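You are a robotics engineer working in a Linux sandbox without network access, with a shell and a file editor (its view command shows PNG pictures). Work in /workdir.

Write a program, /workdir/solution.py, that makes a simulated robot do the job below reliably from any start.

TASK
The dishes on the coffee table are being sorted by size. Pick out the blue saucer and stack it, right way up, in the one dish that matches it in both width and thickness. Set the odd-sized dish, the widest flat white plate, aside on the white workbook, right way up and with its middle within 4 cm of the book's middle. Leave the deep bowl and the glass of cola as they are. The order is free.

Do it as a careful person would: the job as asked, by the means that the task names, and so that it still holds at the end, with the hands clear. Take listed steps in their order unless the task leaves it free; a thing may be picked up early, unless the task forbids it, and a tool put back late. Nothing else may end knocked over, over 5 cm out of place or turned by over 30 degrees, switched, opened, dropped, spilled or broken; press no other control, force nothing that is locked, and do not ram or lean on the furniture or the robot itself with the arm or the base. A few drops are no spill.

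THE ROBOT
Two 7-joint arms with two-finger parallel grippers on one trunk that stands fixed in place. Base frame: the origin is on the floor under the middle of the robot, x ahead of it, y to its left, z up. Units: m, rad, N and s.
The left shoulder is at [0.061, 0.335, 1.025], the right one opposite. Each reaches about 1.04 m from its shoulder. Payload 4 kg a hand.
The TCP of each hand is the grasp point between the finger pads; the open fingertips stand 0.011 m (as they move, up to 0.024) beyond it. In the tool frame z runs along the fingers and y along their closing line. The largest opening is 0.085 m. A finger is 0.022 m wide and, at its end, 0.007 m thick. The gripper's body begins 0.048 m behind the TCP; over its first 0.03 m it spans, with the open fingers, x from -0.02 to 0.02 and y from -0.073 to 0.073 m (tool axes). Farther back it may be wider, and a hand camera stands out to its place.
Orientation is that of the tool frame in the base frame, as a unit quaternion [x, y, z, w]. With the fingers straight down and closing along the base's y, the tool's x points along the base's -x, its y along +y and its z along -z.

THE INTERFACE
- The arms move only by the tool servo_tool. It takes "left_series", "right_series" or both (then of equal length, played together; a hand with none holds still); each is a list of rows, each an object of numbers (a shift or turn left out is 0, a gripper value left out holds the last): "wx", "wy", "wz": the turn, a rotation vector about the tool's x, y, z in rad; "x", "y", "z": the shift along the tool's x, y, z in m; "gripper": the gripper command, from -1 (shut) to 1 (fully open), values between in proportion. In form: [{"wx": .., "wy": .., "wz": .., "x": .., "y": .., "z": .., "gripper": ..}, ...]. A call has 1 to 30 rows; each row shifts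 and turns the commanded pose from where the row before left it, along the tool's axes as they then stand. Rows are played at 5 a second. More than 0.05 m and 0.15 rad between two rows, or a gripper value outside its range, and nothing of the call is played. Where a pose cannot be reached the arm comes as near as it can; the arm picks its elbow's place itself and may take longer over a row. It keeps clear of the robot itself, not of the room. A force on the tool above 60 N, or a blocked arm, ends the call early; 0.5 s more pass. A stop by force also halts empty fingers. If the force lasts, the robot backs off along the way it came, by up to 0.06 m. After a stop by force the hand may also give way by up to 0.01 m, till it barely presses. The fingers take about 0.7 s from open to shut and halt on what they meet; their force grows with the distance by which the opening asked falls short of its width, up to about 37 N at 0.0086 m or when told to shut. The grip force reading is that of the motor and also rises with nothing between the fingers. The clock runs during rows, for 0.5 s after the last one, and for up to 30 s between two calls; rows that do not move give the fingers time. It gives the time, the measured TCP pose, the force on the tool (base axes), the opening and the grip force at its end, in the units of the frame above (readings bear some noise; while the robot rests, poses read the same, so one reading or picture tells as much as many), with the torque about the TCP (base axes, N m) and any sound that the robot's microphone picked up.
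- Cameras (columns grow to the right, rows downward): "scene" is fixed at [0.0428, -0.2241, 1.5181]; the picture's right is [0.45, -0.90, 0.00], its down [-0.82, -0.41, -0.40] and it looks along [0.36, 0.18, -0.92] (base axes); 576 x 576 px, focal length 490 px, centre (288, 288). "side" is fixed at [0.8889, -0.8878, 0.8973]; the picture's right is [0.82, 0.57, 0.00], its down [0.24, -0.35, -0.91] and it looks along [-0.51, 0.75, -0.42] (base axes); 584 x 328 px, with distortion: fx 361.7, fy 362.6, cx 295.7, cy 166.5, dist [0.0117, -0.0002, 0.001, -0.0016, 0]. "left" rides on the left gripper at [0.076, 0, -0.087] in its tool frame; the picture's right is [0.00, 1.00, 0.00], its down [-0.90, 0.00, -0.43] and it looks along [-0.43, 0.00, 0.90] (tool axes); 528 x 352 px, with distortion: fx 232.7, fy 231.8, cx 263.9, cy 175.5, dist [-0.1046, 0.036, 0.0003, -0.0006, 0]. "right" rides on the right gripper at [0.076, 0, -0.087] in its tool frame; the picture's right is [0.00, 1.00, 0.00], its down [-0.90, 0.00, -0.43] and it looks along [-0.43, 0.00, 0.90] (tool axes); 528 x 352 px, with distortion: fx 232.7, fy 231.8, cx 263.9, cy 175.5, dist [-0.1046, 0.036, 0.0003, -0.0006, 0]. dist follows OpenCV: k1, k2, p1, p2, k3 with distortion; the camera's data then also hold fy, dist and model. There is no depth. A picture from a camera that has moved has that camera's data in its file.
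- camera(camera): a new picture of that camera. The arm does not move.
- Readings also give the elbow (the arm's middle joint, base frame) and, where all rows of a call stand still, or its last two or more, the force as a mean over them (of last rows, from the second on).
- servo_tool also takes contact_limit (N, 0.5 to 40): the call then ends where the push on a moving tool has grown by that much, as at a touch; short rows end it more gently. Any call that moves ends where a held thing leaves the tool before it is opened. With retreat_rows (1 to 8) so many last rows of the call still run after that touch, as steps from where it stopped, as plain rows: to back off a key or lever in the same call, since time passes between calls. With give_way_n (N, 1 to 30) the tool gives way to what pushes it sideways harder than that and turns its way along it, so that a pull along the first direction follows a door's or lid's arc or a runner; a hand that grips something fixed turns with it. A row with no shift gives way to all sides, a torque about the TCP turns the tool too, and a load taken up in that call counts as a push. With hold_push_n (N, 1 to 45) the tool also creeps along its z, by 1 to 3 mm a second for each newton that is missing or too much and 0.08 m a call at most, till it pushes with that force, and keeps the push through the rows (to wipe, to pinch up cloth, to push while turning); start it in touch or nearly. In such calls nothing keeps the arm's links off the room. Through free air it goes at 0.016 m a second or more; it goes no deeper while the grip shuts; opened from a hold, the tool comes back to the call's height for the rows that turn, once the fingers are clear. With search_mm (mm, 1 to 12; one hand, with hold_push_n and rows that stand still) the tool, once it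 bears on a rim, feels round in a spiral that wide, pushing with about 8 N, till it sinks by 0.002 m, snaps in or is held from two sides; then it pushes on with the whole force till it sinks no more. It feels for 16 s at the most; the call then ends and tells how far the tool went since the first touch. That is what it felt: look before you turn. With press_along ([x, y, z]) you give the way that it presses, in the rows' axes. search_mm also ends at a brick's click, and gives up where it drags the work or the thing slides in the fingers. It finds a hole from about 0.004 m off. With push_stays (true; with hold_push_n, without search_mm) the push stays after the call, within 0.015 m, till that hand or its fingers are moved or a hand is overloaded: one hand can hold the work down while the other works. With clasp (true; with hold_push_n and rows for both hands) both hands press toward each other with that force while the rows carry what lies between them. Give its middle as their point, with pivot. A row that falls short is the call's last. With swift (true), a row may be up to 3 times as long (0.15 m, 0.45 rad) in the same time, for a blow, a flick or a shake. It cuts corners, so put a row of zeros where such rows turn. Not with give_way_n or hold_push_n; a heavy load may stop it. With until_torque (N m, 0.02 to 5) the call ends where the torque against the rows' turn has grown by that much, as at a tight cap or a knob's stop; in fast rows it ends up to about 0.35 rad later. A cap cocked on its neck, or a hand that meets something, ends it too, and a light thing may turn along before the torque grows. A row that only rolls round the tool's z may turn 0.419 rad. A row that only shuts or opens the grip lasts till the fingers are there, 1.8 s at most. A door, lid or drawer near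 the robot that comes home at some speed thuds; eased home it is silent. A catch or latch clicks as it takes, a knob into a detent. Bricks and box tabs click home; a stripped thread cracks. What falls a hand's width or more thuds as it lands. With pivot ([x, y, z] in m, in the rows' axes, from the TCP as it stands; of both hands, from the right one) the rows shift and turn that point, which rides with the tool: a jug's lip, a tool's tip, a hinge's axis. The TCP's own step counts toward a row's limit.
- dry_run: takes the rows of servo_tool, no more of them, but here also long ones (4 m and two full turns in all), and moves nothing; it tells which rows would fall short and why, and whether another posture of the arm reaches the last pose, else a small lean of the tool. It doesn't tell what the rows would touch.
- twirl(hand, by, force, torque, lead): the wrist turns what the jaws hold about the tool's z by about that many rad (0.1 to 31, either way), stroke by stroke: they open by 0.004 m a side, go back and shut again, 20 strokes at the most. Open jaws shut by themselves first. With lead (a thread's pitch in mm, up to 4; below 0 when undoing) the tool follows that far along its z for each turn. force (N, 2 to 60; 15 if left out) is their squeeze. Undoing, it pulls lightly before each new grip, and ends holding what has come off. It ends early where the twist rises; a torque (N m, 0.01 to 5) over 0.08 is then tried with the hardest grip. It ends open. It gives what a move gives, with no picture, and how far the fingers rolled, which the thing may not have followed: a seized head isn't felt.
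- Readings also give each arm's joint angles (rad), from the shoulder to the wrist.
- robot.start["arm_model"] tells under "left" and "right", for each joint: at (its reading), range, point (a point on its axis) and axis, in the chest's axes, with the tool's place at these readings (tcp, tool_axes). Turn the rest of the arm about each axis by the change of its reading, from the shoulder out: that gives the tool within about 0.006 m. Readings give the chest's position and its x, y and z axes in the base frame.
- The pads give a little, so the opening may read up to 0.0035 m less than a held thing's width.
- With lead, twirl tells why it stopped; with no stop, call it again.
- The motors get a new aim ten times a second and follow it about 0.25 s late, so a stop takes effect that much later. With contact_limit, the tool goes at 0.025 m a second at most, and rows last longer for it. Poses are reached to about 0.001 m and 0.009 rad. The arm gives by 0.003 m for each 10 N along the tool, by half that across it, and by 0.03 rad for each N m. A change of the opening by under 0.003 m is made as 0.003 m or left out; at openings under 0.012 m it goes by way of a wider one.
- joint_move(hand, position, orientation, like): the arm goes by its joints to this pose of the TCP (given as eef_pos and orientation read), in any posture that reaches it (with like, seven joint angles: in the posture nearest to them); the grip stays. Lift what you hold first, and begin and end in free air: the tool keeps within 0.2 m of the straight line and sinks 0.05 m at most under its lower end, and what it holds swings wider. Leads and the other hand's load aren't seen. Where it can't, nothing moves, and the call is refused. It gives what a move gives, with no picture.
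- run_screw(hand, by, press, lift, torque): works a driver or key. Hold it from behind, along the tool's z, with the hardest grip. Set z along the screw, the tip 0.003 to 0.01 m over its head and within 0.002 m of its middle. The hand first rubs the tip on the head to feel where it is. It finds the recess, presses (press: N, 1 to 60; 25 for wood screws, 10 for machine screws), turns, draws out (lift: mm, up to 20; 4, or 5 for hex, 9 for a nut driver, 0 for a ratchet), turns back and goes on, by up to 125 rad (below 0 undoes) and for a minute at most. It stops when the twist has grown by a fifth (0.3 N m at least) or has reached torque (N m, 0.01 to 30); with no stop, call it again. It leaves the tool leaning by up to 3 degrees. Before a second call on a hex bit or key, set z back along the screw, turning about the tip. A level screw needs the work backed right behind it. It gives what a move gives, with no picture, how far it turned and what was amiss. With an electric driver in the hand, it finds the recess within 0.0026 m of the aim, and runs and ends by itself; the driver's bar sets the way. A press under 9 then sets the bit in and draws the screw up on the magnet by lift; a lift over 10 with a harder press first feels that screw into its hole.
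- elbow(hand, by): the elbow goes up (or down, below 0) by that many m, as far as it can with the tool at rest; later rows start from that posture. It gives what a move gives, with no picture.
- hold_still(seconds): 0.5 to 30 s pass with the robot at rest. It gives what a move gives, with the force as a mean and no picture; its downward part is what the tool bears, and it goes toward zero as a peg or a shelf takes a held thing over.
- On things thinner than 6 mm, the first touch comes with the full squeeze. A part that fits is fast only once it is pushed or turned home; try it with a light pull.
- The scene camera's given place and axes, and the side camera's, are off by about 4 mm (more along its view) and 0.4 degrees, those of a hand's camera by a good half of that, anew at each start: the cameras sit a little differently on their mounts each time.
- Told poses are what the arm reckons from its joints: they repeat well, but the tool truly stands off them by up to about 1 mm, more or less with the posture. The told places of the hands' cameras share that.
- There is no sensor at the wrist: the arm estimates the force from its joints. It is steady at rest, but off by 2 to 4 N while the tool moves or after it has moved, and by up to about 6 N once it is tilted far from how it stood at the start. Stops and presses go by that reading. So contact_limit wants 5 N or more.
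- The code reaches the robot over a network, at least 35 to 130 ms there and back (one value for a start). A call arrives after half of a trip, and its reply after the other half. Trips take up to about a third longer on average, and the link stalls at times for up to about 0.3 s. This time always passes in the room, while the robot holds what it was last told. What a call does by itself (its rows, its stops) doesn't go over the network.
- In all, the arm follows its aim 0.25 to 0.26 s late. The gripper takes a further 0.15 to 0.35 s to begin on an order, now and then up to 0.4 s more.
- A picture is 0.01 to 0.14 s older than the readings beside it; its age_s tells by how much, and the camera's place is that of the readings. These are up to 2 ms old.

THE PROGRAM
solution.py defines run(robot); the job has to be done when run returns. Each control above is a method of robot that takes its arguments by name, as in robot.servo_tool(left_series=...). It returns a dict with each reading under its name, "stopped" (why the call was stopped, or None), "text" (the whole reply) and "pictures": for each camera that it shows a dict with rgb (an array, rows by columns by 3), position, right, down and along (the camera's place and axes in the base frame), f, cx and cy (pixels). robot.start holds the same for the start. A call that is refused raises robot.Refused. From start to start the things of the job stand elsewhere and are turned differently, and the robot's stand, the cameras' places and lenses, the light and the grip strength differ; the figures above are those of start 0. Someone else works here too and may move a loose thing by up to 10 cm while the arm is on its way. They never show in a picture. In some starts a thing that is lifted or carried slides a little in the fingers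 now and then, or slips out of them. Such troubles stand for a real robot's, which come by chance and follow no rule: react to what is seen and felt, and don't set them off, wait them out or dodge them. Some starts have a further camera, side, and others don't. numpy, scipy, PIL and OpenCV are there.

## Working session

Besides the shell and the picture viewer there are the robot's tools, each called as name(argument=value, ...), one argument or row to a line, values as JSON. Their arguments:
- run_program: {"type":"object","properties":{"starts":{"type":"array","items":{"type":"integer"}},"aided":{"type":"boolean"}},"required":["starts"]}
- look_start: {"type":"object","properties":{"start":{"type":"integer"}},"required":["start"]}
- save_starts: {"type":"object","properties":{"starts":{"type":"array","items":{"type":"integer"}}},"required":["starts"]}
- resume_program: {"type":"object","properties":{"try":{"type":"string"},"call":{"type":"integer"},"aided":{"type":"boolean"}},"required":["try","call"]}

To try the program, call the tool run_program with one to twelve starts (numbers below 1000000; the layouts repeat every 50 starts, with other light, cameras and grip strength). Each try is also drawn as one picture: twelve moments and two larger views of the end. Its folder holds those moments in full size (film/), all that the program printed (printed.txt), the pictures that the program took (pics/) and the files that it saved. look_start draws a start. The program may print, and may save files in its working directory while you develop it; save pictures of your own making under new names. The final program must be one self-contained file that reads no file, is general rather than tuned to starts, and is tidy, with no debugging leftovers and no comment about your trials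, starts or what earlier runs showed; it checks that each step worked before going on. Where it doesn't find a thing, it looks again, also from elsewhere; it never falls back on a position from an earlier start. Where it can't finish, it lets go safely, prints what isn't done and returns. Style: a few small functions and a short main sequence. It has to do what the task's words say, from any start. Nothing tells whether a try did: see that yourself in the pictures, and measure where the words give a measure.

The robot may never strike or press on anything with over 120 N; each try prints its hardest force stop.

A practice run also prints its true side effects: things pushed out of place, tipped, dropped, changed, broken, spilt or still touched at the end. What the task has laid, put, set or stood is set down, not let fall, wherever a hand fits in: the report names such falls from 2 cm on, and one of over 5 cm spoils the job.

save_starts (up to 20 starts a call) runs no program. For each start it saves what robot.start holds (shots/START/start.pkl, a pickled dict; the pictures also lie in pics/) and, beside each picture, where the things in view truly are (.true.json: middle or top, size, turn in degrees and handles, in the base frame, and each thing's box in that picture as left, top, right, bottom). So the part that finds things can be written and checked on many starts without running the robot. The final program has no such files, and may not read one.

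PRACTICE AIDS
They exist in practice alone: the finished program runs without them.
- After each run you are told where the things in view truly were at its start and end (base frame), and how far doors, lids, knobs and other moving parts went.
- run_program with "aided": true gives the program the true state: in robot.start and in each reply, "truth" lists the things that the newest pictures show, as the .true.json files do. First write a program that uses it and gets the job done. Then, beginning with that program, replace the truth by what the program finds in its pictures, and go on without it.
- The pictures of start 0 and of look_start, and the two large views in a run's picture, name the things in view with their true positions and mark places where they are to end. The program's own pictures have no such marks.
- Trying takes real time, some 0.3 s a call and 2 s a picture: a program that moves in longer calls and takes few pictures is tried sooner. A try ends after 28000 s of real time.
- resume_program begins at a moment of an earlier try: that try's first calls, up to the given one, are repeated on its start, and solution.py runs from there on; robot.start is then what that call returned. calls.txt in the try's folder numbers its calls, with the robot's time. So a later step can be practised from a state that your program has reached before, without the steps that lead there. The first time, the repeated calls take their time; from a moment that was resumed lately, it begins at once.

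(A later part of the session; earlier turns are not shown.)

View /tmp/a.png

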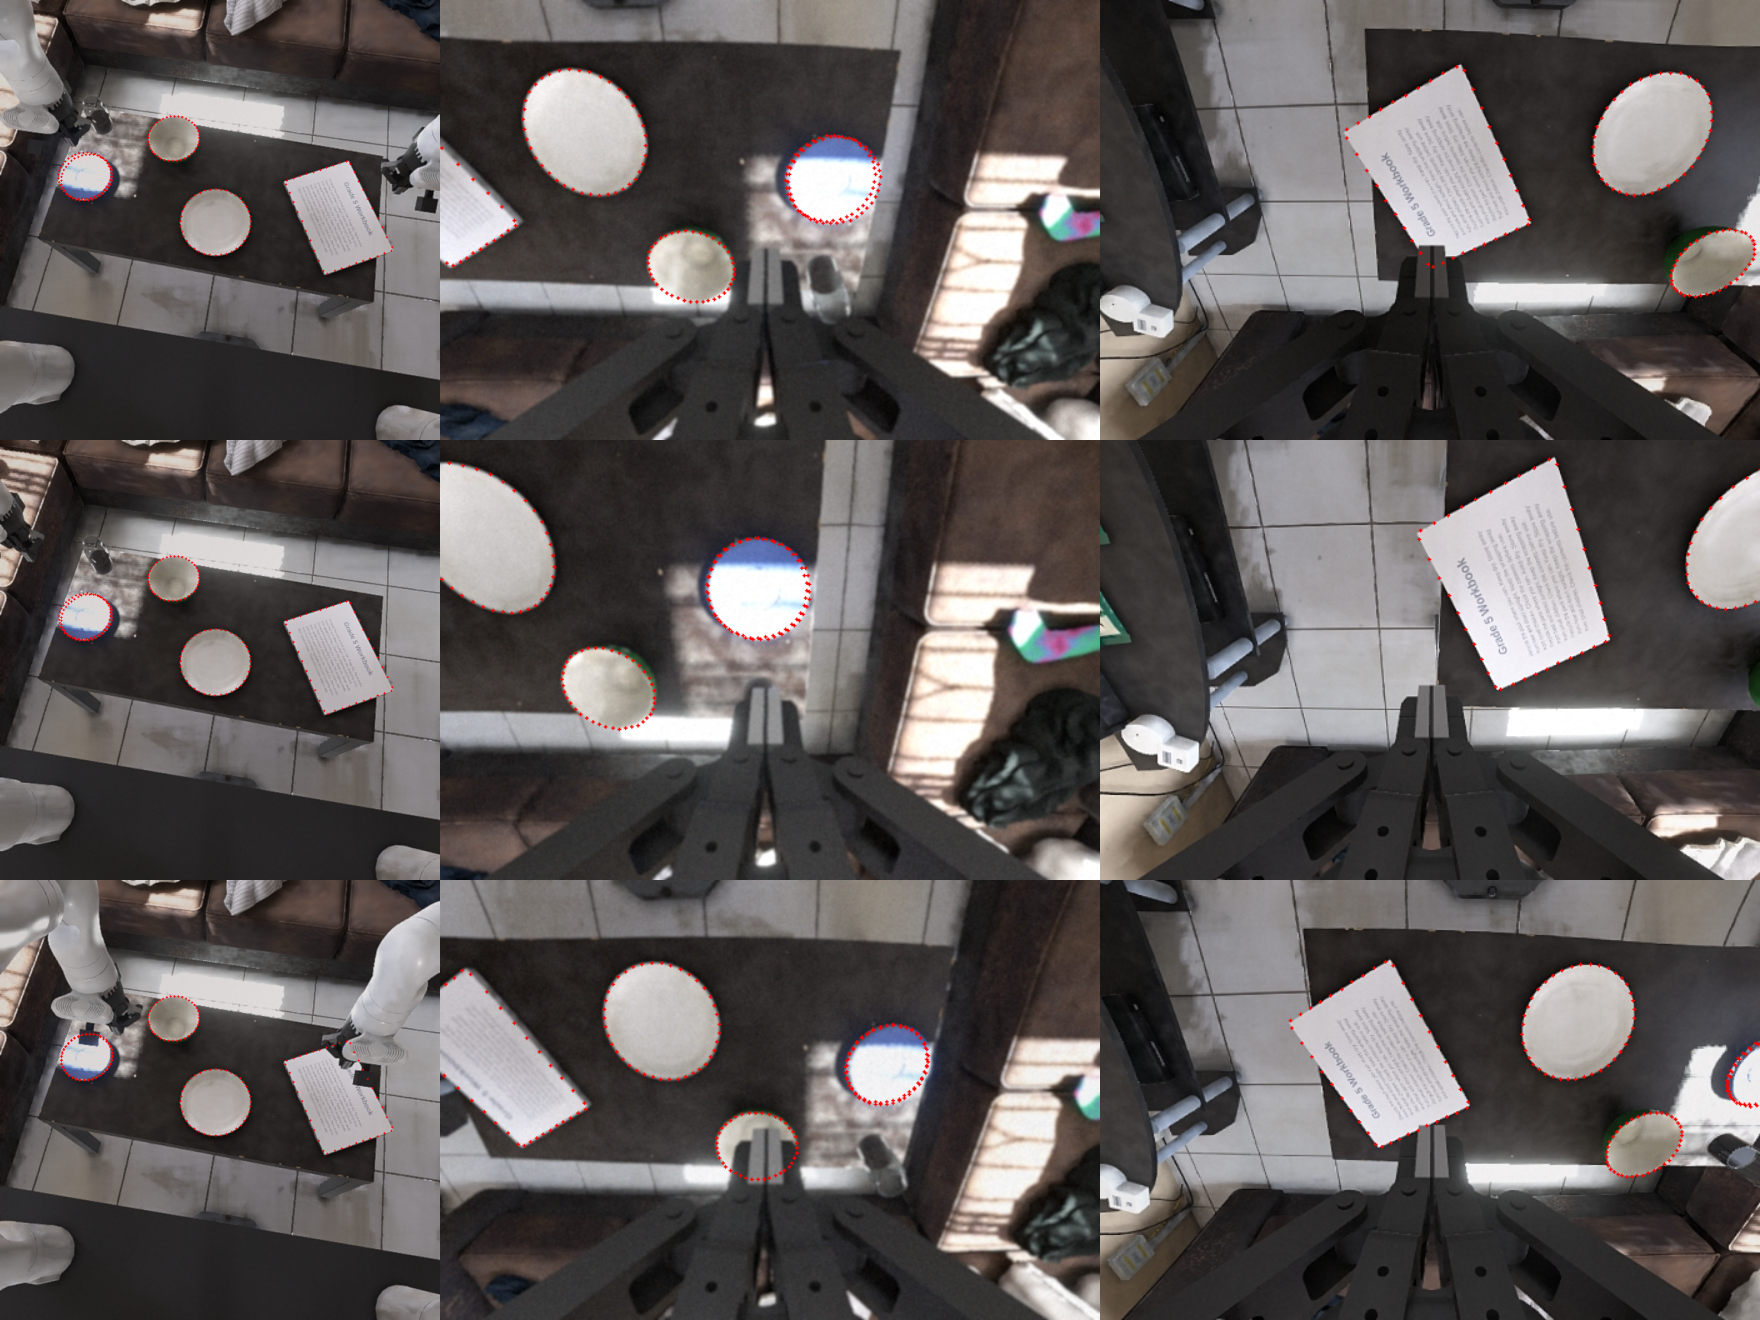

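```bash
cd /workdir/dev; ls; cat build.sh; cat p_head.py p_see.py
```

```text
a_task.py
build.sh
data.py
dev_log.py
e1.py
e2.py
e3.py
e4.py
e5.py
inj_off.py
kin.py
lib0.py
looks.py
mont.py
p_arm.py
p_head.py
p_move.py
p_see.py
p_see_old.py
p_task.py
rect.py
rep.py
replay.py
show.py
show2.py
t_bias.py
t_bite.py
t_bite2.py
t_col.py
t_dbg.py
t_eyes.py
t_eyes2.py
t_fit0.py
t_plan.py
t_plan2.py
t_search.py
t_slide.py
tri.py
truthset.py
#!/bin/bash
cd /workdir/dev
cat p_head.py p_see.py p_move.py p_arm.py p_task.py > /workdir/solution.py
[ "$1" = dev ] && cat dev_log.py >> /workdir/solution.py
[ -n "$2" ] && cat $2 >> /workdir/solution.py
python -c "import ast;ast.parse(open('/workdir/solution.py').read())"; wc /workdir/solution.py
"""Stack the blue saucer in its twin, then set the wide plate on the workbook.

The things are found by fitting their outlines to the edges in the pictures. A dish is taken by its
rim, with the fingers slanting down and the lower one slid in under the rim.
"""
from contextlib import suppress
from dataclasses import dataclass, field, replace

import cv2
import numpy as np
from scipy.linalg import block_diag
from scipy.optimize import linprog
from scipy.spatial.transform import Rotation

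UP = np.array([0.0, 0.0, 1.0])
TABLE = 0.45
HANDS = {"left": 1, "right": -1}


# ---------------------------------------------------------------- the things

@dataclass(frozen=True)
class Shape:
    half: tuple             # a dish's radius, or half the length and width of the book
    height: float
    foot: float = 0.0       # radius of a dish's foot
    wall: float = 0.0       # slope of a dish's wall
    profile: tuple = ()     # a dish's upper face: (radius, height) pairs


SAUCER = Shape((0.075,), 0.020, 0.030, np.radians(17), ((0.035, 0.006), (0.040, 0.009), (0.075, 0.020)))
PLATE = Shape((0.100,), 0.020, 0.066, np.radians(23), ((0.066, 0.006), (0.071, 0.0095), (0.100, 0.020)))
BOWL = Shape((0.075,), 0.068, 0.040)
BOOK = Shape((0.1485, 0.105), 0.014)
SHAPES = {"blue saucer": SAUCER, "bowl": BOWL, "plate": PLATE, "white saucer": SAUCER, "workbook": BOOK}  # top first


@dataclass
class Thing:
    name: str
    centre: np.ndarray      # middle of the rim, or of the book's cover
    lean: np.ndarray = field(default_factory=lambda: np.zeros(2))   # x and y of the upward normal
    yaw: float = 0.0
    score: float = 0.0      # share of the outline that the newest pictures show, summed over them

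    @property
    def shape(self):
        return SHAPES[self.name]

    @property
    def axes(self):
        normal = np.append(self.lean, np.sqrt(max(1 - self.lean @ self.lean, 0.01)))
        first = np.cross([-np.sin(self.yaw), np.cos(self.yaw), 0], normal)
        first /= np.linalg.norm(first)
        return np.column_stack([first, np.cross(normal, first), normal])

    @property
    def pose(self):
        return np.concatenate([self.centre, self.lean, [self.yaw]])

    def at(self, pose):
        return replace(self, centre=pose[:3], lean=pose[3:5], yaw=pose[5])


def apart(a, b):
    return np.linalg.norm(a.centre[:2] - b.centre[:2])


def ring(count):
    angle = np.linspace(0, 2 * np.pi, count, endpoint=False)
    return np.column_stack([np.cos(angle), np.sin(angle), 0 * angle])


def outline(shape, count):
    """Points along a thing's upper edge and the outward directions there, in its own axes."""
    if shape is not BOOK:
        return ring(count) * shape.half[0], ring(count)
    outward = np.repeat(ring(4), count // 4, axis=0)
    along = np.cross(UP, outward) * np.tile(np.linspace(-0.93, 0.93, count // 4), 4)[:, None]
    return (outward + along) * [*shape.half, 0], outward


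def underside(shape):
    """Points all over a dish's underside, in its own axes."""
    radii = np.linspace(shape.foot, shape.half[0], 8)
    depths = np.linspace(shape.height, 0.003, 8)
    wall = [ring(24) * radius - depth * UP for radius, depth in zip(radii, depths)]
    return np.vstack([ring(12) * shape.foot / 2 - shape.height * UP, *wall])


def relief(things, points, margin=0.003):
    """Height of what lies on the table under each point. The bowl is given a wide berth."""
    top = np.full(points.shape[:-1], TABLE)
    for thing in things:
        shape, offset = thing.shape, points[..., :2] - thing.centre[:2]
        height = thing.centre[2] - offset @ thing.lean
        radius = np.linalg.norm(offset, axis=-1)
        if shape is BOOK:
            inside = (np.abs(offset @ thing.axes[:2, :2]) < np.add(shape.half, margin)).all(-1)
        elif shape is BOWL:
            inside, height = radius < shape.half[0] + 6 * margin, height + 5 * margin
        else:
            inside = radius < shape.half[0] + margin
            height = height - shape.height + np.interp(radius, *zip(*shape.profile))
        top = np.where(inside, np.maximum(top, height), top)
    return top


def settled(thing, things):
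    """The thing as it comes to rest on the table and on those things that can lie under it."""
    if thing.shape in (BOOK, BOWL):
        return replace(thing, centre=np.append(thing.centre[:2], TABLE + thing.shape.height), lean=np.zeros(2))
    order = list(SHAPES)
    below = [other for other in things if order.index(other.name) > order.index(thing.name) and other.shape is not BOWL]
    points = underside(thing.shape)
    ground = relief(below, thing.centre + points, 0) - points[:, 2]
    rest = linprog([1, 0, 0], np.column_stack([-np.ones(len(points)), points[:, :2]]), -ground, bounds=(None, None)).x
    return replace(thing, centre=np.append(thing.centre[:2], rest[0]), lean=rest[1:])


# ---------------------------------------------------------------- seeing

CELL = 0.004                # grid of the search
RIM = 0.001                 # how much lower a rim's edge shows on the camera's side
SEEN = 0.5                  # score from which a thing counts as seen
CAMERAS = ("scene", "left", "right")
LOOSE = ("plate", "blue saucer")    # the things that may lie on others
# How far a thing's place, lean and yaw may differ from a guess.
RESTING, TILTED = (0.006, 0.006, 0.0003, 0.003, 0.003, 0.1), (0.006, 0.006, 0.003, 0.06, 0.06, 0.1)
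# How far the cameras may be off: a shift, a turn, and by how many pixels bright things swell in the picture.
MOUNTS = np.outer([1.7, 1, 1], [0.0015, 0.0015, 0.0025, 0.003, 0.003, 0.003, 0.2]).ravel()
FINGERS = np.int32([(235, 200), (293, 200), (305, 240), (355, 250), (500, 352), (28, 352), (173, 250), (223, 240)])


class View:
    """A picture, with the error of its camera's mount and a mask of what is free to look at."""

    def __init__(self, camera, picture, mount):
        self.picture, self.mount = picture, mount
        self.place = np.array(picture["position"])
        self.axes = np.array([picture["right"], picture["down"], picture["along"]])
        rgb = cv2.GaussianBlur(np.asarray(picture["rgb"], np.float32), (0, 0), 0.7)
        self.white = rgb.min(2)
        lit = rgb[(self.white > np.median(self.white)) & (rgb.max(2) < 245)]
        cast = np.median(lit / lit.mean(1, keepdims=True), axis=0) if len(lit) else np.ones(3, np.float32)
        rgb = np.minimum(rgb / cast, 255 / cast.max())
        self.blue = rgb[..., 2] - rgb[..., :2].mean(2)
        self.free = np.pad(np.ones_like(self.white[2:-2, 2:-2]), 2)
        if camera in HANDS:
            cv2.fillPoly(self.free, [FINGERS], 0)

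    def channel(self, thing):
        """A picture in which the thing is mostly brighter than what is around it."""
        return 1.5 * self.blue + 0.25 * self.white if thing.name == "blue saucer" else self.white

    def project(self, points, change=0):
        mount = self.mount + change
        local = ((points - self.place) @ self.axes.T - mount[:3]) @ Rotation.from_rotvec(mount[3:6]).as_matrix()
        x, y = np.moveaxis(local[..., :2] / np.maximum(local[..., 2:], 0.01), -1, 0)
        k1, k2, p1, p2, k3 = self.picture.get("dist", np.zeros(5))
        r = np.minimum(x * x + y * y, 9)
        scale = 1 + r * (k1 + r * (k2 + r * k3)) + 2 * (p1 * y + p2 * x)
        focal = self.picture["f"], self.picture.get("fy", self.picture["f"])
        pixels = np.stack([x * scale + p2 * r, y * scale + p1 * r], -1) * focal
        return np.where(local[..., 2:] > 0.01, pixels + (self.picture["cx"], self.picture["cy"]), -1e4)

    def cover(self, dish):
        """Takes what the dish hides off the mask."""
        points = np.vstack([outline(dish.shape, 48)[0], underside(dish.shape)])
        pixels = self.project(dish.centre + points @ dish.axes.T)
        if np.abs(pixels).max() < 3000:
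            hull = cv2.convexHull(np.int32(np.round(pixels)))
            cv2.fillConvexPoly(self.free, hull, 0)
            cv2.polylines(self.free, [hull], True, 0, 4)


def sample(image, pixels):
    return cv2.remap(image, np.float32(pixels), None, cv2.INTER_LINEAR)


def contrast(thing, drop):
    """An edge counts where it gets darker outward; for things that stand before white, the other way too."""
    return drop if thing.shape is SAUCER else np.maximum(drop, -0.6 * drop)


def matches(view, thing, grid, yaws):
    """How well the thing's outline matches the picture's edges, at each yaw and each place on the grid."""
    pixels = view.project(grid)
    slope = np.array(np.gradient(cv2.GaussianBlur(sample(view.channel(thing), pixels), (0, 0), 0.6)))
    slope /= np.sqrt((slope ** 2).sum(0) + 25)
    drops = -np.tensordot(np.float32(ring(36)[:, :2]), slope, 1)
    drops = contrast(thing, drops * drops * drops)
    drops = (drops - drops.mean(0) / 2 - 0.2) * cv2.erode(sample(view.free, pixels), None) / 36
    drops = np.pad(drops, ((0, 0), (50, 50), (50, 50)))
    points, outward = outline(thing.shape, 36)
    scores = np.zeros((len(yaws), *grid.shape[:2]), np.float32)
    for score, yaw in zip(scores, yaws):
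        turn = Rotation.from_rotvec(yaw * UP).apply
        for (x, y, _), (dx, dy, _) in zip(np.int32(np.round(turn(points) / CELL)) + 50, turn(outward)):
            score += drops[round(np.arctan2(dy, dx) / np.radians(10)) % 36, x:x + len(grid), y:y + grid.shape[1]]
        score[:] = cv2.GaussianBlur(cv2.dilate(np.maximum(score, 0), None), (0, 0), 0.7)
    if thing.name == "blue saucer":
        tint = np.clip(sample(view.blue / (view.white + 40), pixels) * 12 - 1, 0, 1)
        scores *= np.minimum(0.1 + 4 * cv2.blur(tint, (31, 31)), 1)
    return scores


def search(views, thing, reach):
    """The thing, moved within its plane and within reach to where the pictures bear it out best."""
    spans = np.add(reach, np.linalg.norm(thing.shape.half))
    offsets = np.stack(np.meshgrid(*[np.arange(-span, span, CELL) for span in spans], indexing="ij"), -1)
    grid = thing.centre + offsets @ replace(thing, yaw=0).axes[:, :2].T
    yaws = np.radians(np.arange(0, 180, 3) if thing.shape is BOOK else [0])
    scores = sum(matches(view, thing, grid, yaws) for view in views) * (np.abs(offsets) <= reach).all(-1)
    yaw, row, column = np.unravel_index(scores.argmax(), scores.shape)
    return replace(thing, centre=grid[row, column], yaw=yaws[yaw]) if scores.max() > 0 else thing


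def silhouette(view, thing):
    """Points of the thing's outline in this view, points just beside them along it, and which of them show."""
    shape = thing.shape
    points, outward = outline(shape, 64)
    towards = (view.place - thing.centre) @ thing.axes - points
    towards /= np.linalg.norm(towards, axis=1, keepdims=True)
    near = (towards * outward).sum(1)
    points[:, 2] -= (near > 0) * (0 if shape is BOWL else shape.height if shape is BOOK else RIM)
    shows = (towards[:, 2] > 0.05) & (near * np.tan(shape.wall) < towards[:, 2] - 0.03)
    return points, points + 0.001 * np.cross(UP, outward), shows


def edges(view, thing, pixels, normals, reach):
    """How many pixels out along each normal the thing's edge lies, and how clear it is, from 0 to 1."""
    steps = np.linspace(-1, 1, 41)
    line = pixels[:, None] + (reach[:, None] * steps)[..., None] * normals[:, None]
    image, ways = view.channel(thing), (normals[:, None], normals[:, None, ::-1] * (1, -1))
    across, along = (sample(image, line - way) - sample(image, line + way) for way in ways)
    strength = contrast(thing, across) * across ** 2 / (across ** 2 + 4 * along ** 2 + 1)
    strength *= sample(view.free, line) > 0.9
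    best = (strength * (1 - 0.6 * steps ** 2)).argmax(1)
    for _ in range(5):
        best = np.clip(best, 1, 39)
        best += np.take_along_axis(strength, best[:, None] + [-1, 0, 1], 1).argmax(1) - 1
    peak = strength[np.arange(len(best)), best]
    return reach * steps[best], np.clip(peak / 12 - 0.25, 0, 1) * (np.abs(steps[best]) < 0.97)


def residuals(view, thing, change, reach):
    """For each point of the outline: how it moves with the thing's pose and the mount, its miss, its weight."""
    points, beside, shows = silhouette(view, thing)

    def image(points, step):
        moved = thing.at(thing.pose + step[:6])
        return view.project(moved.centre + points @ moved.axes.T, change + step[6:])

    pixels = image(points, np.zeros(13))
    tangents = image(beside, np.zeros(13)) - pixels
    normals = tangents[:, ::-1] * (-1, 1) / (np.linalg.norm(tangents, axis=1, keepdims=True) + 1e-9)
    gain = np.column_stack([((image(points, step) - pixels) * normals).sum(1) / 1e-5 for step in 1e-5 * np.eye(13)])
    gain[:, 12] = thing.name != "blue saucer"
    miss, weight = edges(view, thing, pixels, normals, np.maximum(reach * np.linalg.norm(gain[:, :3], axis=1), 2.5))
    swell = -0.3 if thing.name == "blue saucer" else (view.mount + change)[6]
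    return gain, miss - swell, weight * shows


def fit(views, guess, slack, doubt):
    """Fits a thing, within its slack, and the mounts, within their doubt, to the edges.

    Gives the thing, the changes of the mounts and the doubt that is left.
    """
    stiffness = block_diag(np.diag(np.power(slack, -2.0)), np.linalg.inv(doubt))
    change = np.zeros(len(stiffness))
    for reach in (0.012, 0.007, 0.004, 0.002):
        thing = guess.at(guess.pose + change[:6])
        gains, misses, weights = zip(*[residuals(view, thing, mount, reach)
                                       for view, mount in zip(views, change[6:].reshape(-1, 7))])
        gain = np.hstack([np.vstack(gains)[:, :6], block_diag(*[gain[:, 6:] for gain in gains])])
        miss, weight = np.concatenate(misses) + gain @ change, np.concatenate(weights)
        for width in np.geomspace(400 * reach, max(100 * reach, 0.7), 6):
            trust = weight / (1 + ((miss - gain @ change) / width) ** 2) / 1.5 ** 2
            normal = gain.T @ (trust[:, None] * gain) + stiffness
            change = np.linalg.solve(normal, gain.T @ (trust * miss))
    shares = (weight * (np.abs(miss - gain @ change) < 1.2)).reshape(len(views), -1).mean(1)
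    thing = replace(guess.at(guess.pose + change[:6]), score=shares @ shares)
    return thing, change[6:].reshape(-1, 7), np.linalg.inv(normal)[6:, 6:]


class Eyes:
    """Keeps track of the things, and learns on the way how the cameras really sit."""

    def __init__(self):
        self.things = {}
        self.mounts, self.doubt = np.zeros((len(CAMERAS), 7)), np.diag(MOUNTS ** 2)

    def others(self, name):
        return [thing for thing in self.things.values() if thing.name != name]

    def stacked(self):
        saucers = [thing for thing in self.things.values() if thing.shape is SAUCER]
        return len(saucers) == 2 and apart(*saucers) < 0.035

    def found(self, name):
        hidden = name == "white saucer" and self.stacked()
        return name in self.things and (self.things[name].score > SEEN or hidden)

    def guesses(self, views, name, held):
        """Where the thing may be, each with its slack and the score that it is granted beforehand."""
        last, loose = self.things.get(name), name in LOOSE
        if name in held:
            return [(last, TILTED, 0.1)] + [(search(views, way, (0.04, 0.04)), TILTED, 0) for way in held[name]]
        height = TABLE + SHAPES[name].height + 0.006 * loose
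        anywhere = search(views, Thing(name, np.array([0.55, 0, height])), (0.45, 0.85))
        if last is None:
            return [(settled(anywhere, self.others(name)), TILTED if loose else RESTING, 0)]
        nearby = search(views, Thing(name, np.append(last.centre[:2], height)), (0.13, 0.13))
        places = [(settled(guess, self.others(name)), grant)
                  for guess, grant in ((last, 0.25), (nearby, 0), (anywhere, -0.3))]
        return [(guess, slack, grant + more) for guess, grant in places
                for slack, more in [(RESTING, 0)] + [(TILTED, -0.3)] * loose]

    def find(self, views, names, held):
        """Finds the one of these things that shows best, and takes it off the views."""
        options = [(fit(views, guess, slack, self.doubt), grant) for name in names
                   for guess, slack, grant in self.guesses(views, name, held)]
        (thing, changes, doubt), _ = max(options, key=lambda option: option[0][0].score + option[1])
        if thing.name not in self.things:
            if thing.score < SEEN:
                return thing.name
        elif thing.score > SEEN:
            self.mounts += changes      # in place: the views share these rows
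            self.doubt = doubt
        elif thing.score < SEEN / 2:
            thing = replace(self.things[thing.name], score=thing.score)
        self.things[thing.name] = thing
        for view in views if thing.shape is not BOOK else ():
            view.cover(thing)
        return thing.name

    def update(self, pictures, held=()):
        """Finds the things from the top one down, so that none takes the edges of another for its own.

        For a dish in the hand, held gives under its name the ways in which it may hang there.
        """
        views = [View(camera, pictures[camera], mount) for camera, mount in zip(CAMERAS, self.mounts)]
        self.doubt, stacked = self.doubt + np.diag((0.2 * MOUNTS) ** 2), self.stacked()
        for names in ({"blue saucer"}, {"plate"}, {"bowl", "white saucer"}, {"workbook"}):
            while names:
                names.remove(self.find(views, sorted(names), held))
        if stacked and not self.stacked() and self.things["white saucer"].score < 0.1 and not held:
            self.things["white saucer"].centre[:2] = self.things["blue saucer"].centre[:2]      # moved as a stack
        for name in LOOSE:
            if name in self.things and name not in held:
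                rest = settled(self.things[name], self.others(name))
                if (np.abs(rest.pose - self.things[name].pose)[2:5] < (0.004, 0.05, 0.05)).all():
                    self.things[name] = rest
```

```bash
cd /workdir/dev; cat p_move.py p_arm.py p_task.py
```

```text
# ---------------------------------------------------------------- the hand's ways
# A stance is the TCP's x, y and z, the fingers' heading and their pitch below the level. Grip axes
# point left, from the lower finger to the upper one, and along the fingers. The camera sits on
# the left for side 1 and on the right for side -1.

TIP = 0.024
PICK_PITCH, CARRY_PITCH = np.radians(48), np.radians(31)
PICK_GAP, RELEASE_GAP = 0.020, 0.014
BITE, NUDGE = 0.021, 0.009      # rim between the pads; how far the lower pad may push the dish
WORST = 60                      # cost above which a plan is not tried
CLEARANCE, BERTH = 0.018, 0.008  # under a carried dish; between the hand and things beside the dish


def wrapped(angle):
    return (angle + np.pi) % (2 * np.pi) - np.pi


def grip_axes(stance):
    heading, pitch = stance[..., 3], stance[..., 4]
    left = np.stack([-np.sin(heading), np.cos(heading), 0 * heading], -1)
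    along = np.stack([np.cos(heading) * np.cos(pitch), np.sin(heading) * np.cos(pitch), -np.sin(pitch)], -1)
    return np.stack([left, np.cross(along, left), along], -1)


def placed(points, stance):
    """Points given in grip axes, in the base frame."""
    return stance[..., None, :3] + points @ np.swapaxes(grip_axes(stance), -1, -2)


def hand_points(side, gap):
    """The underside of the hand, in grip axes: lower finger, knuckle, body, camera and wrist."""
    back = np.array([0, 0.007, 0.015, 0.023, 0.031, 0.039, 0.046, 0.058, 0.070, 0.082, 0.093])
    below = np.interp(back, [0, 0.007, 0.031, 0.046, 0.093], [0.0062, 0.012, 0.013, 0.029, 0.056])
    finger = [(x, -gap / 2 - d, TIP - s) for s, d in zip(back, below) for x in (-0.011, 0, 0.011)]
    body = [(side * x, -0.05, z) for x in (-0.05, 0, 0.05, 0.1) for z in (-0.14, -0.18, -0.22)]
    camera = [(side * x, -0.025, z) for x in (0.05, 0.08, 0.11) for z in (-0.06, -0.09, -0.12)]
    return np.array(finger + body + camera)


@dataclass
class Hold:
    """How a dish sits in the hand: its centre and axes, in grip axes."""
    dish: Thing
    centre: np.ndarray
    axes: np.ndarray

    @classmethod
    def expected(cls, dish):
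        cos, sin = np.cos(dish.shape.wall), np.sin(dish.shape.wall)
        axes = np.array([[0, 1, 0], [sin, 0, cos], [cos, 0, -sin]])
        return cls(dish, [0, 0, TIP - BITE] + axes @ [dish.shape.half[0], 0, 0.0015], axes)

    @classmethod
    def seen(cls, dish, stance):
        axes = grip_axes(stance)
        return cls(dish, (dish.centre - stance[:3]) @ axes, axes.T @ dish.axes)

    def dish_at(self, stance):
        return replace(self.dish, centre=placed(self.centre[None], stance)[0], lean=grip_axes(stance)[:2] @ self.axes[:, 2])

    @property
    def sound(self):
        """The dish is seen in the hand, and hangs little lower than it should."""
        lowest = [placed(hold.points, np.array([0, 0, 0, 0, CARRY_PITCH]))[:, 2].min()
                  for hold in (Hold.expected(self.dish), self)]
        return self.dish.score > SEEN / 2 and lowest[0] - lowest[1] < 0.013

    @property
    def points(self):
        return self.centre + underside(self.dish.shape) @ self.axes.T


def sunk(points, stance, things):
    """How far each stance has to rise for the points to clear the things."""
    points = placed(points, stance)
    return (relief(things, points) - points[..., 2]).max(-1)


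def with_berth(things, place):
    """The things, with those that are not under this place made taller so that the hand keeps off them."""
    return [replace(thing, centre=thing.centre + BERTH * UP * (relief([thing], place, 0.03) == TABLE))
            for thing in things]


def way_in(dish, others, heading, side):
    """Stances that slide the lower finger under the rim, and the bite that they give (0: no way in)."""
    ahead = np.array([np.cos(heading), np.sin(heading), 0])
    inward = ahead - UP * (ahead[:2] @ dish.lean)
    rim = dish.centre - dish.shape.half[0] * inward / np.linalg.norm(inward)
    edge = rim[2] - 0.001 - 0.011 * abs(np.cross(ahead, np.append(dish.lean, 0))[2])
    past, slope = np.arange(-0.030, 0.036, 0.002), np.tan(PICK_PITCH)
    tips = rim + np.outer(past, ahead)
    tips[:, 2] = edge - np.minimum((past + 0.009) * slope, BITE * np.sin(PICK_PITCH))
    way = np.column_stack([tips, np.full((len(past), 2), (heading, PICK_PITCH))])
    way[:, :3] = placed(np.array([[0, PICK_GAP / 2, -TIP]]), way)[:, 0]
    rise = np.maximum(sunk(hand_points(side, PICK_GAP), way, with_berth(others, dish.centre)), 0)
    way[:, 2] += rise
    under = edge - tips[:, 2] - rise
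    end = np.argmax(past - under / slope >= NUDGE)
    enters = under[(past >= -0.001) & (past <= past[end])].min(initial=1) > 0.002
    return way[:end + 1], enters * max(under[end], 0) / np.sin(PICK_PITCH)


def way_down(hold, target, others, heading, side):
    """Stances that set the dish on the target's middle (the first) and draw the opened fingers out."""
    ahead = np.array([np.cos(heading), np.sin(heading), 0, 0, 0])
    stance = np.array([0, 0, 0, heading, CARRY_PITCH])
    stance[:3] = target.centre - placed(hold.centre[None], stance)[0]
    way = stance + np.outer(0.005 - np.arange(0, 0.040, 0.003), ahead)
    way[:, 2] += sunk(hand_points(side, RELEASE_GAP), way, with_berth(others, target.centre)) + 0.0015
    way[:, 2] = np.maximum.accumulate(way[::-1, 2])[::-1]
    return way


def way_over(hold, start, end, others, side):
    """Stances that carry the dish low and straight from over one stance's place to over the other's."""
    way = np.linspace(start, end, 16)
    way[:, 4] = CARRY_PITCH
    centres = placed(hold.centre[None], way)[:, 0]
    way[:, :2] += (np.linspace(centres[0], centres[-1], len(way)) - centres)[:, :2]
    way[:, 2] = TABLE
    way[:, 2] += sunk(np.vstack([hold.points, hand_points(side, 0)]), way, others).max() + CLEARANCE
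    return way


def standing_off(stance):
    """Where the hand waits and looks before it reaches in."""
    return stance + [-0.02 * np.cos(stance[3]), -0.02 * np.sin(stance[3]), 0.045, 0, 0]


# ---------------------------------------------------------------- choosing arm and headings

def forward(model, joints):
    """Tool place, tool axes, joint points and joint axes for many sets of joint angles."""
    turn, shift = np.tile(np.eye(3), (len(joints), 1, 1)), np.tile(model["chest"], (len(joints), 1))
    points, axes = [], []
    for point, axis, change in zip(model["point"], model["axis"], (joints - model["at"]).T):
        points.append(turn @ point + shift)
        axes.append(turn @ axis)
        turn = turn @ Rotation.from_rotvec(np.outer(change, axis)).as_matrix()
        shift = points[-1] - turn @ point
    return turn @ model["tcp"] + shift, turn @ model["tool_axes"].T, np.stack(points, 1), np.stack(axes, 1)


def links(tcp, tool, points):
    """Points along the forearm and the hand."""
    fore, hand = np.linspace(points[:, 3], points[:, 5], 5), np.linspace(points[:, 5], tcp, 6)[1:5]
    return np.swapaxes(np.concatenate([fore, hand, [tcp + tool @ [0.07, 0, -0.19]]]), 0, 1)


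def strain(model, joints, ways, side, other_arm):
    """Follows the ways with the arm's model; the cost is high near a joint's end or the robot itself."""
    low, high = model["range"].T
    joints, worst = np.tile(joints, (len(ways), 1)), np.zeros(len(ways))
    for stance in np.swapaxes(ways, 0, 1):
        aim = grip_axes(stance) * [side, side, 1]
        for _ in range(3):
            tcp, tool, points, axes = forward(model, joints)
            miss = np.hstack([stance[:, :3] - tcp, Rotation.from_matrix(aim @ np.swapaxes(tool, 1, 2)).as_rotvec()])
            gain = np.concatenate([np.cross(axes, tcp[:, None] - points), axes], 2)
            step = np.linalg.solve(np.swapaxes(gain, 1, 2) @ gain + 1e-4 * np.eye(6), miss[..., None])
            joints = np.clip(joints + (gain @ step)[..., 0], low, high)
        body = links(tcp, tool, points)
        beam = np.linalg.norm(np.maximum(np.abs(body - [0.03, 0, 0.71]) - [0.12, 0.46, 0.035], 0), axis=2)
        trunk = np.linalg.norm(np.maximum(np.abs(body[:, 2:] - [0.03, 0, 0.55]) - [0.08, 0.38, 0.55], 0), axis=2)
        other = np.linalg.norm(body[:, :, None] - other_arm, axis=3).min((1, 2)) - 0.08
        room = np.minimum.reduce([beam.min(1), trunk.min(1), other])
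        margin = np.minimum(joints - low, high - joints).min(1)
        cost = np.maximum(0.35 - margin, 0) / 0.03 + np.maximum(0.12 - room, 0) / 0.005
        worst = np.maximum(worst, cost + 20 * (np.linalg.norm(miss[:, :3], axis=1) > 0.02))
    return worst


def exposure(stance, side, things):
    """Cost of a stance that puts the hand beyond the outermost things, or on the far side of the dish."""
    camera, wrist = placed(np.array([[0.09 * side, 0, -0.09], [0, 0, -0.31]]), stance)
    span = [thing.centre[1] for thing in things]
    outside = max(wrist[1] - max(span) - 0.02, min(span) - wrist[1] - 0.02, 0)
    return outside / 0.015 + max(wrist[0] - stance[0], 0) / 0.015 + max(camera[0] - stance[0], 0) / 0.04


def transit(start, end, shoulder):
    """From the hand's post to a slanted stance: it turns upright first, and slants on the way down."""
    out = np.array([max(end[0] + 0.06, 0.48), end[1]]) - shoulder[:2]
    out *= min(1, 0.64 / np.linalg.norm(out))
    middle = np.append(shoulder[:2] + out, (0.69, end[3], np.pi / 2))
    return np.vstack([np.linspace(start, middle, 10), np.linspace(middle, end, 7)[1:]])


def way_up(hold, stance, others, side):
    """Where the dish is lifted to; the hand flattens as it rises, so the dish stays nearly level."""
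    return way_over(hold, stance, stance, others, side)[0]


def landings(hold, target, others, side):
    """Ways down onto the target from all round, each with its cost."""
    ways = [way_down(hold, target, others, heading, side) for heading in np.radians(np.arange(0, 360, 15))]
    lowest = min(way[0, 2] for way in ways)
    costs = [exposure(way[0], side, others) + (way[0, 2] - lowest) / 0.002 for way in ways]
    return sorted(zip(costs, ways), key=lambda landing: landing[0])[:12]


def deliveries(hold, start, ends, others, side):
    """For each landing: its cost, the way down, and the whole way from start until the hand is clear."""
    for cost, down in ends:
        turn = wrapped(down[0, 3] - start[3])
        down = down + [0, 0, 0, start[3] + turn - down[0, 3], 0]
        over = way_over(hold, start, down[0], others, side)
        extra = abs(turn) + (over[0, 2] - TABLE) / 0.01
        yield cost + extra, down, np.vstack([over, over[-1] + 0.04 * np.append(UP, (0, 0)), down[0], standing_off(down[-1])])


def plan_pick(arms, dish, target, others):
    """The arm, camera side and heading that suit both the pick and the set-down; None if none does."""
    hold, best = Hold.expected(dish), (WORST, None)
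    for side in (1, -1):
        ends, options = landings(hold, target, others, side), []
        for turn in np.radians(np.arange(-300, 301, 15)):
            way, bite = way_in(dish, others, side * np.pi / 2 + turn, side)
            cost = exposure(way[-1], side, others + [dish]) + (BITE - bite) / 0.0015 + 0.4 * abs(turn)
            if bite > 0.016 and cost < 25:
                options += [(cost + more, np.vstack([standing_off(way[0]), way[-1], rest]))
                            for more, _, rest in deliveries(hold, way[-1], ends, others, side)]
        for arm, other in (arms, arms[::-1]) if options else ():
            start = arm.stance(side, side * np.pi / 2)
            ways = np.array([np.vstack([transit(start, way[0], arm.shoulder), way]) for _, way in options])
            costs = strain(arm.model, arm.joints, ways, side, other.links()) + [cost for cost, _ in options]
            if costs.min() < best[0]:
                best = costs.min(), (arm, side, options[costs.argmin()][1][0, 3])
    return best[1]


def plan_landing(arm, other, hold, target, others):
    """The best way down from where the hand now holds the dish."""
    ends = landings(hold, target, others, arm.side)
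    costs, downs, ways = zip(*deliveries(hold, arm.now, ends, others, arm.side))
    return downs[np.argmin(strain(arm.model, arm.joints, np.array(ways), arm.side, other.links()) + costs)]



# ---------------------------------------------------------------- the robot

FREE, LADEN, FINE = 0.04, 0.016, 0.004      # longest step of a row
GUARD = 12                                  # newtons of push that end a move close to the things


class Trouble(Exception):
    """A step did not work out."""


class Arm:
    def __init__(self, cell, hand):
        self.cell, self.hand, self.side, self.heading = cell, hand, 1, np.pi / 2
        self.model = {key: np.array(value, float) for key, value in cell.reading["arm_model"][hand].items()}
        self.model["axis"] /= np.linalg.norm(self.model["axis"], axis=1, keepdims=True)
        self.model["chest"] = np.array(cell.reading["chest position"])
        self.shoulder, self.post, self.shut = self.model["point"][1], self.now[:3], False

    def read(self, name):
        return np.array(self.cell.reading[f"{self.hand}_{name}"])

    @property
    def joints(self):
        return self.read("joint angles")

    @property
    def tool(self):
        return Rotation.from_quat(self.read("orientation")).as_matrix()

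    @property
    def now(self):
        return self.stance(self.side, self.heading)

    @property
    def holding(self):
        return self.shut and self.read("finger_gap") > 0.0004

    def stance(self, side, near):
        left, along = side * self.tool[:, 0], self.tool[:, 2]
        heading = near + wrapped(np.arctan2(-left[0], left[1]) - near)
        pitch = np.arctan2(-along[2], along[:2] @ [np.cos(heading), np.sin(heading)])
        return np.append(self.read("eef_pos"), (heading, pitch))

    def links(self):
        tcp, tool, points, _ = forward(self.model, self.joints[None])
        return np.vstack([links(tcp, tool, points)[0], tcp])

    def play(self, rows, **options):
        self.cell.reading = self.cell.robot.servo_tool(**{f"{self.hand}_series": rows}, **options)
        return not self.cell.reading["stopped"]

    def grip(self, gap):
        self.play([{"gripper": gap / 0.0425 - 1}])
        self.shut = gap == 0

    def reaches(self, way, step, **options):
        """Moves through the stances; tells whether it got to the last one."""
        stances = []
        for start, end in zip([self.now, *way], way):
            length = max(np.linalg.norm((end - start)[:3]), np.linalg.norm((end - start)[3:]) / 3.3)
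            stances += list(np.linspace(start, end, int(length / step) + 2)[1:])
        for first in range(0, len(stances), 20):
            place, tool, rows = self.read("eef_pos"), self.tool, []
            if first and np.linalg.norm(stances[first - 1][:3] - place) > 0.008:
                return False
            for stance in stances[first:first + 20]:
                turn = Rotation.from_matrix(tool.T @ (grip_axes(stance) * [self.side, self.side, 1])).as_rotvec()
                turn /= max(np.linalg.norm(turn) / 0.145, 1)
                row = np.append((stance[:3] - place) @ tool, turn)
                rows.append(dict(zip(("x", "y", "z", "wx", "wy", "wz"), row.tolist())))
                place, tool, self.heading = stance[:3], tool @ Rotation.from_rotvec(turn).as_matrix(), stance[3]
            if not self.play(rows, **options):
                return False
        return np.allclose(self.now, way[-1], rtol=0, atol=[0.008, 0.008, 0.008, 0.1, 0.1])

    def follow(self, way, step, **options):
        if not self.reaches(way, step, **options):
            raise Trouble(f"the {self.hand} hand did not get there: {self.cell.reading['stopped'] or 'out of reach'}")

    def go_to_post(self):
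        """Backs out, then rises and turns to look down on the table."""
        post = np.append(self.post, (self.side * np.pi / 2, np.pi / 2))
        if self.now[4] < 1.3:
            self.reaches([standing_off(self.now)], LADEN)
            way = transit(post, self.now, self.shoulder)[::-1][1:]
        else:
            way = [np.append(self.now[:2], (post[2], *self.now[3:])), post]
        if not self.reaches(way, FREE):
            self.reaches([np.append(self.now[:2], (post[2], *self.now[3:]))], FREE)
            if self.now[2] > 0.74:
                with suppress(self.cell.robot.Refused):
                    self.cell.reading = self.cell.robot.joint_move(
                        hand=self.hand, position=post[:3].tolist(), orientation=[0, 1, 0, 0],
                        like=self.model["at"].tolist())
        self.heading = post[3]
        if not self.shut:
            self.grip(0)


class Cell:
    """The robot, its newest readings and what it has seen."""

    def __init__(self, robot):
        self.robot, self.reading, self.eyes = robot, robot.start, Eyes()
        self.arms = [Arm(self, hand) for hand in HANDS]
        self.things, self.others = self.eyes.things, self.eyes.others
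        self.eyes.update(robot.start["pictures"])
        x, y, _ = self.things["plate"].centre if "plate" in self.things else (0.5, 0, 0)
        self.middle = np.array([np.clip(x, 0.42, 0.6), 0.6 * y, 0])

    def look(self, held=()):
        self.eyes.update({name: self.robot.camera(camera=name)["pictures"][name] for name in CAMERAS}, held)

    def look_at(self, arm, hold):
        """Looks with the dish in the hand; gives how it sits there now."""
        name = hold.dish.name
        self.things[name] = hold.dish_at(arm.now)
        self.look({name: [hold.dish_at(arm.now + [0, 0, 0, 0, droop]) for droop in np.arange(-0.1, 0.35, 0.1)]})
        return Hold.seen(self.things[name], arm.now)

    def survey(self):
        """Looks with both hands up and clear, from one pair of posts after another until all is found."""
        for post in POSTS:
            for arm in self.arms:
                arm.post = self.middle + np.multiply(post, (1, HANDS[arm.hand], 1))
                if np.linalg.norm(arm.now[:3] - arm.post) > 0.02:
                    arm.go_to_post()
            self.look()
            if all(map(self.eyes.found, SHAPES)):
                return


# ---------------------------------------------------------------- the job

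STEPS = (("blue saucer", "white saucer", 0.011), ("plate", "workbook", 0.025))      # what, where, how near
POSTS = ((0, 0.33, 0.85), (0.06, 0.45, 0.82), (-0.02, 0.22, 0.88))                  # ahead, aside, height
TRIES = 6


def pick(cell, arm, name, heading):
    """Takes the dish by its rim and lifts it; gives how it sits in the hand."""
    def way():
        return way_in(cell.things[name], cell.others(name), heading, arm.side)

    arm.grip(PICK_GAP)
    arm.follow(transit(arm.now, standing_off(way()[0][0]), arm.shoulder)[1:], FREE)
    cell.look()
    stances, bite = way()
    if not cell.eyes.found(name) or bite < 0.013 or np.linalg.norm(standing_off(stances[0])[:3] - arm.now[:3]) > 0.02:
        raise Trouble(f"the {name} is not where it was")
    arm.follow(stances[:1], FINE, contact_limit=GUARD)
    arm.reaches(stances[1:], FINE, contact_limit=GUARD)
    arm.grip(0)
    if not arm.holding:
        raise Trouble(f"the fingers missed the {name}")
    hold = Hold.expected(cell.things[name])
    arm.follow([way_up(hold, arm.now, cell.others(name), arm.side)], 0.006)
    return hold


def carry(cell, arm, hold, goal, wary):
    """Brings the dish over the goal, if wary only in a sound hold; gives how it then sits in the hand."""
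    name, other = hold.dish.name, cell.arms[arm is cell.arms[0]]
    for moves in range(5):
        hold = cell.look_at(arm, hold)
        if not arm.holding:
            raise Trouble(f"the {name} slipped out")
        off = apart(cell.things[name], cell.things[goal])
        if moves and off < 0.012:
            return hold
        if off > 0.04 or not moves:
            if wary and not hold.sound:
                raise Trouble(f"the {name} hangs badly")
            down = plan_landing(arm, other, hold, cell.things[goal], cell.others(name))
        else:
            down = way_down(hold, cell.things[goal], cell.others(name), arm.now[3], arm.side)
        arm.follow(way_over(hold, arm.now, down[0], cell.others(name), arm.side), LADEN)
    raise Trouble(f"the {name} did not get over the {goal}")


def set_down(cell, arm, hold, target):
    """Lowers the dish onto the target's middle, opens a little and draws the fingers out."""
    down = way_down(hold, target, cell.others(hold.dish.name), arm.now[3], arm.side)
    arm.reaches([np.append(down[0, :2], arm.now[2:]), down[0]], FINE, contact_limit=GUARD)
    down[:, 2] += max(arm.now[2] - down[0, 2], 0)
    cell.things[hold.dish.name] = hold.dish_at(arm.now)
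    arm.grip(RELEASE_GAP)
    arm.reaches(down[1:], FINE)


def transfer(cell, name, goal, wary):
    """Moves the dish onto the goal. If that fails on the way, the dish is set down where it is."""
    plan = plan_pick(cell.arms, cell.things[name], cell.things[goal], cell.others(name))
    if plan is None:
        raise Trouble(f"no hand can take the {name}")
    arm, side, heading = plan
    arm.side, arm.heading = side, side * np.pi / 2
    try:
        hold = pick(cell, arm, name, heading)
        hold = carry(cell, arm, hold, goal, wary)
        set_down(cell, arm, hold, cell.things[goal])
    finally:
        if arm.holding:
            hold = Hold.expected(cell.things[name])
            set_down(cell, arm, hold, hold.dish_at(arm.now))
        arm.go_to_post()


def nudge(cell, name, goal):
    """Slides a saucer that lies askew in its twin to the middle, with the shut fingertips on its bottom."""
    dish, target = cell.things[name], cell.things[goal]
    arm = min(cell.arms, key=lambda arm: np.linalg.norm(arm.shoulder - dish.centre))

    def above(thing, height):
        return np.append(thing.centre + (TIP + height) * UP, (arm.heading, np.pi / 2))

    try:
        arm.follow([above(dish, 0.25), above(dish, 0.02)], FREE)
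        arm.reaches([above(dish, -0.02)], FINE, contact_limit=5)
        arm.reaches([np.append(target.centre[:2], arm.now[2:])], FINE, hold_push_n=5)
    finally:
        arm.go_to_post()


def undone(cell):
    """The steps that the newest look does not show as done."""
    def done(name, goal, near):
        dish, target = cell.things[name], cell.things[goal]
        return apart(dish, target) < near and np.linalg.norm(dish.lean) < 0.12

    return [(name, goal) for name, goal, near in STEPS
            if not (cell.eyes.found(name) and cell.eyes.found(goal) and done(name, goal, near))]


def possible(cell, name, goal):
    """Both things are found, and the plate is moved only once the saucer is off it."""
    if not all(map(cell.eyes.found, (name, goal, "blue saucer"))):
        return False
    return name != "plate" or apart(cell.things["blue saucer"], cell.things[name]) > 0.16


def run(robot):
    cell, tries = Cell(robot), {name: 0 for name, _, _ in STEPS}
    cell.survey()
    while steps := [step for step in undone(cell) if tries[step[0]] < TRIES and possible(cell, *step)]:
        name, goal = steps[0]
        tries[name] += 1
        try:
            if name == "blue saucer" and cell.eyes.stacked():
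                nudge(cell, name, goal)
            else:
                transfer(cell, name, goal, wary=tries[name] < TRIES - 1)
        except (Trouble, robot.Refused) as trouble:
            print(f"Trouble: {trouble}.")
        cell.survey()
    for name, goal in undone(cell):
        print(f"Not done: the {name} is not seen to lie in the middle of the {goal}.")
```

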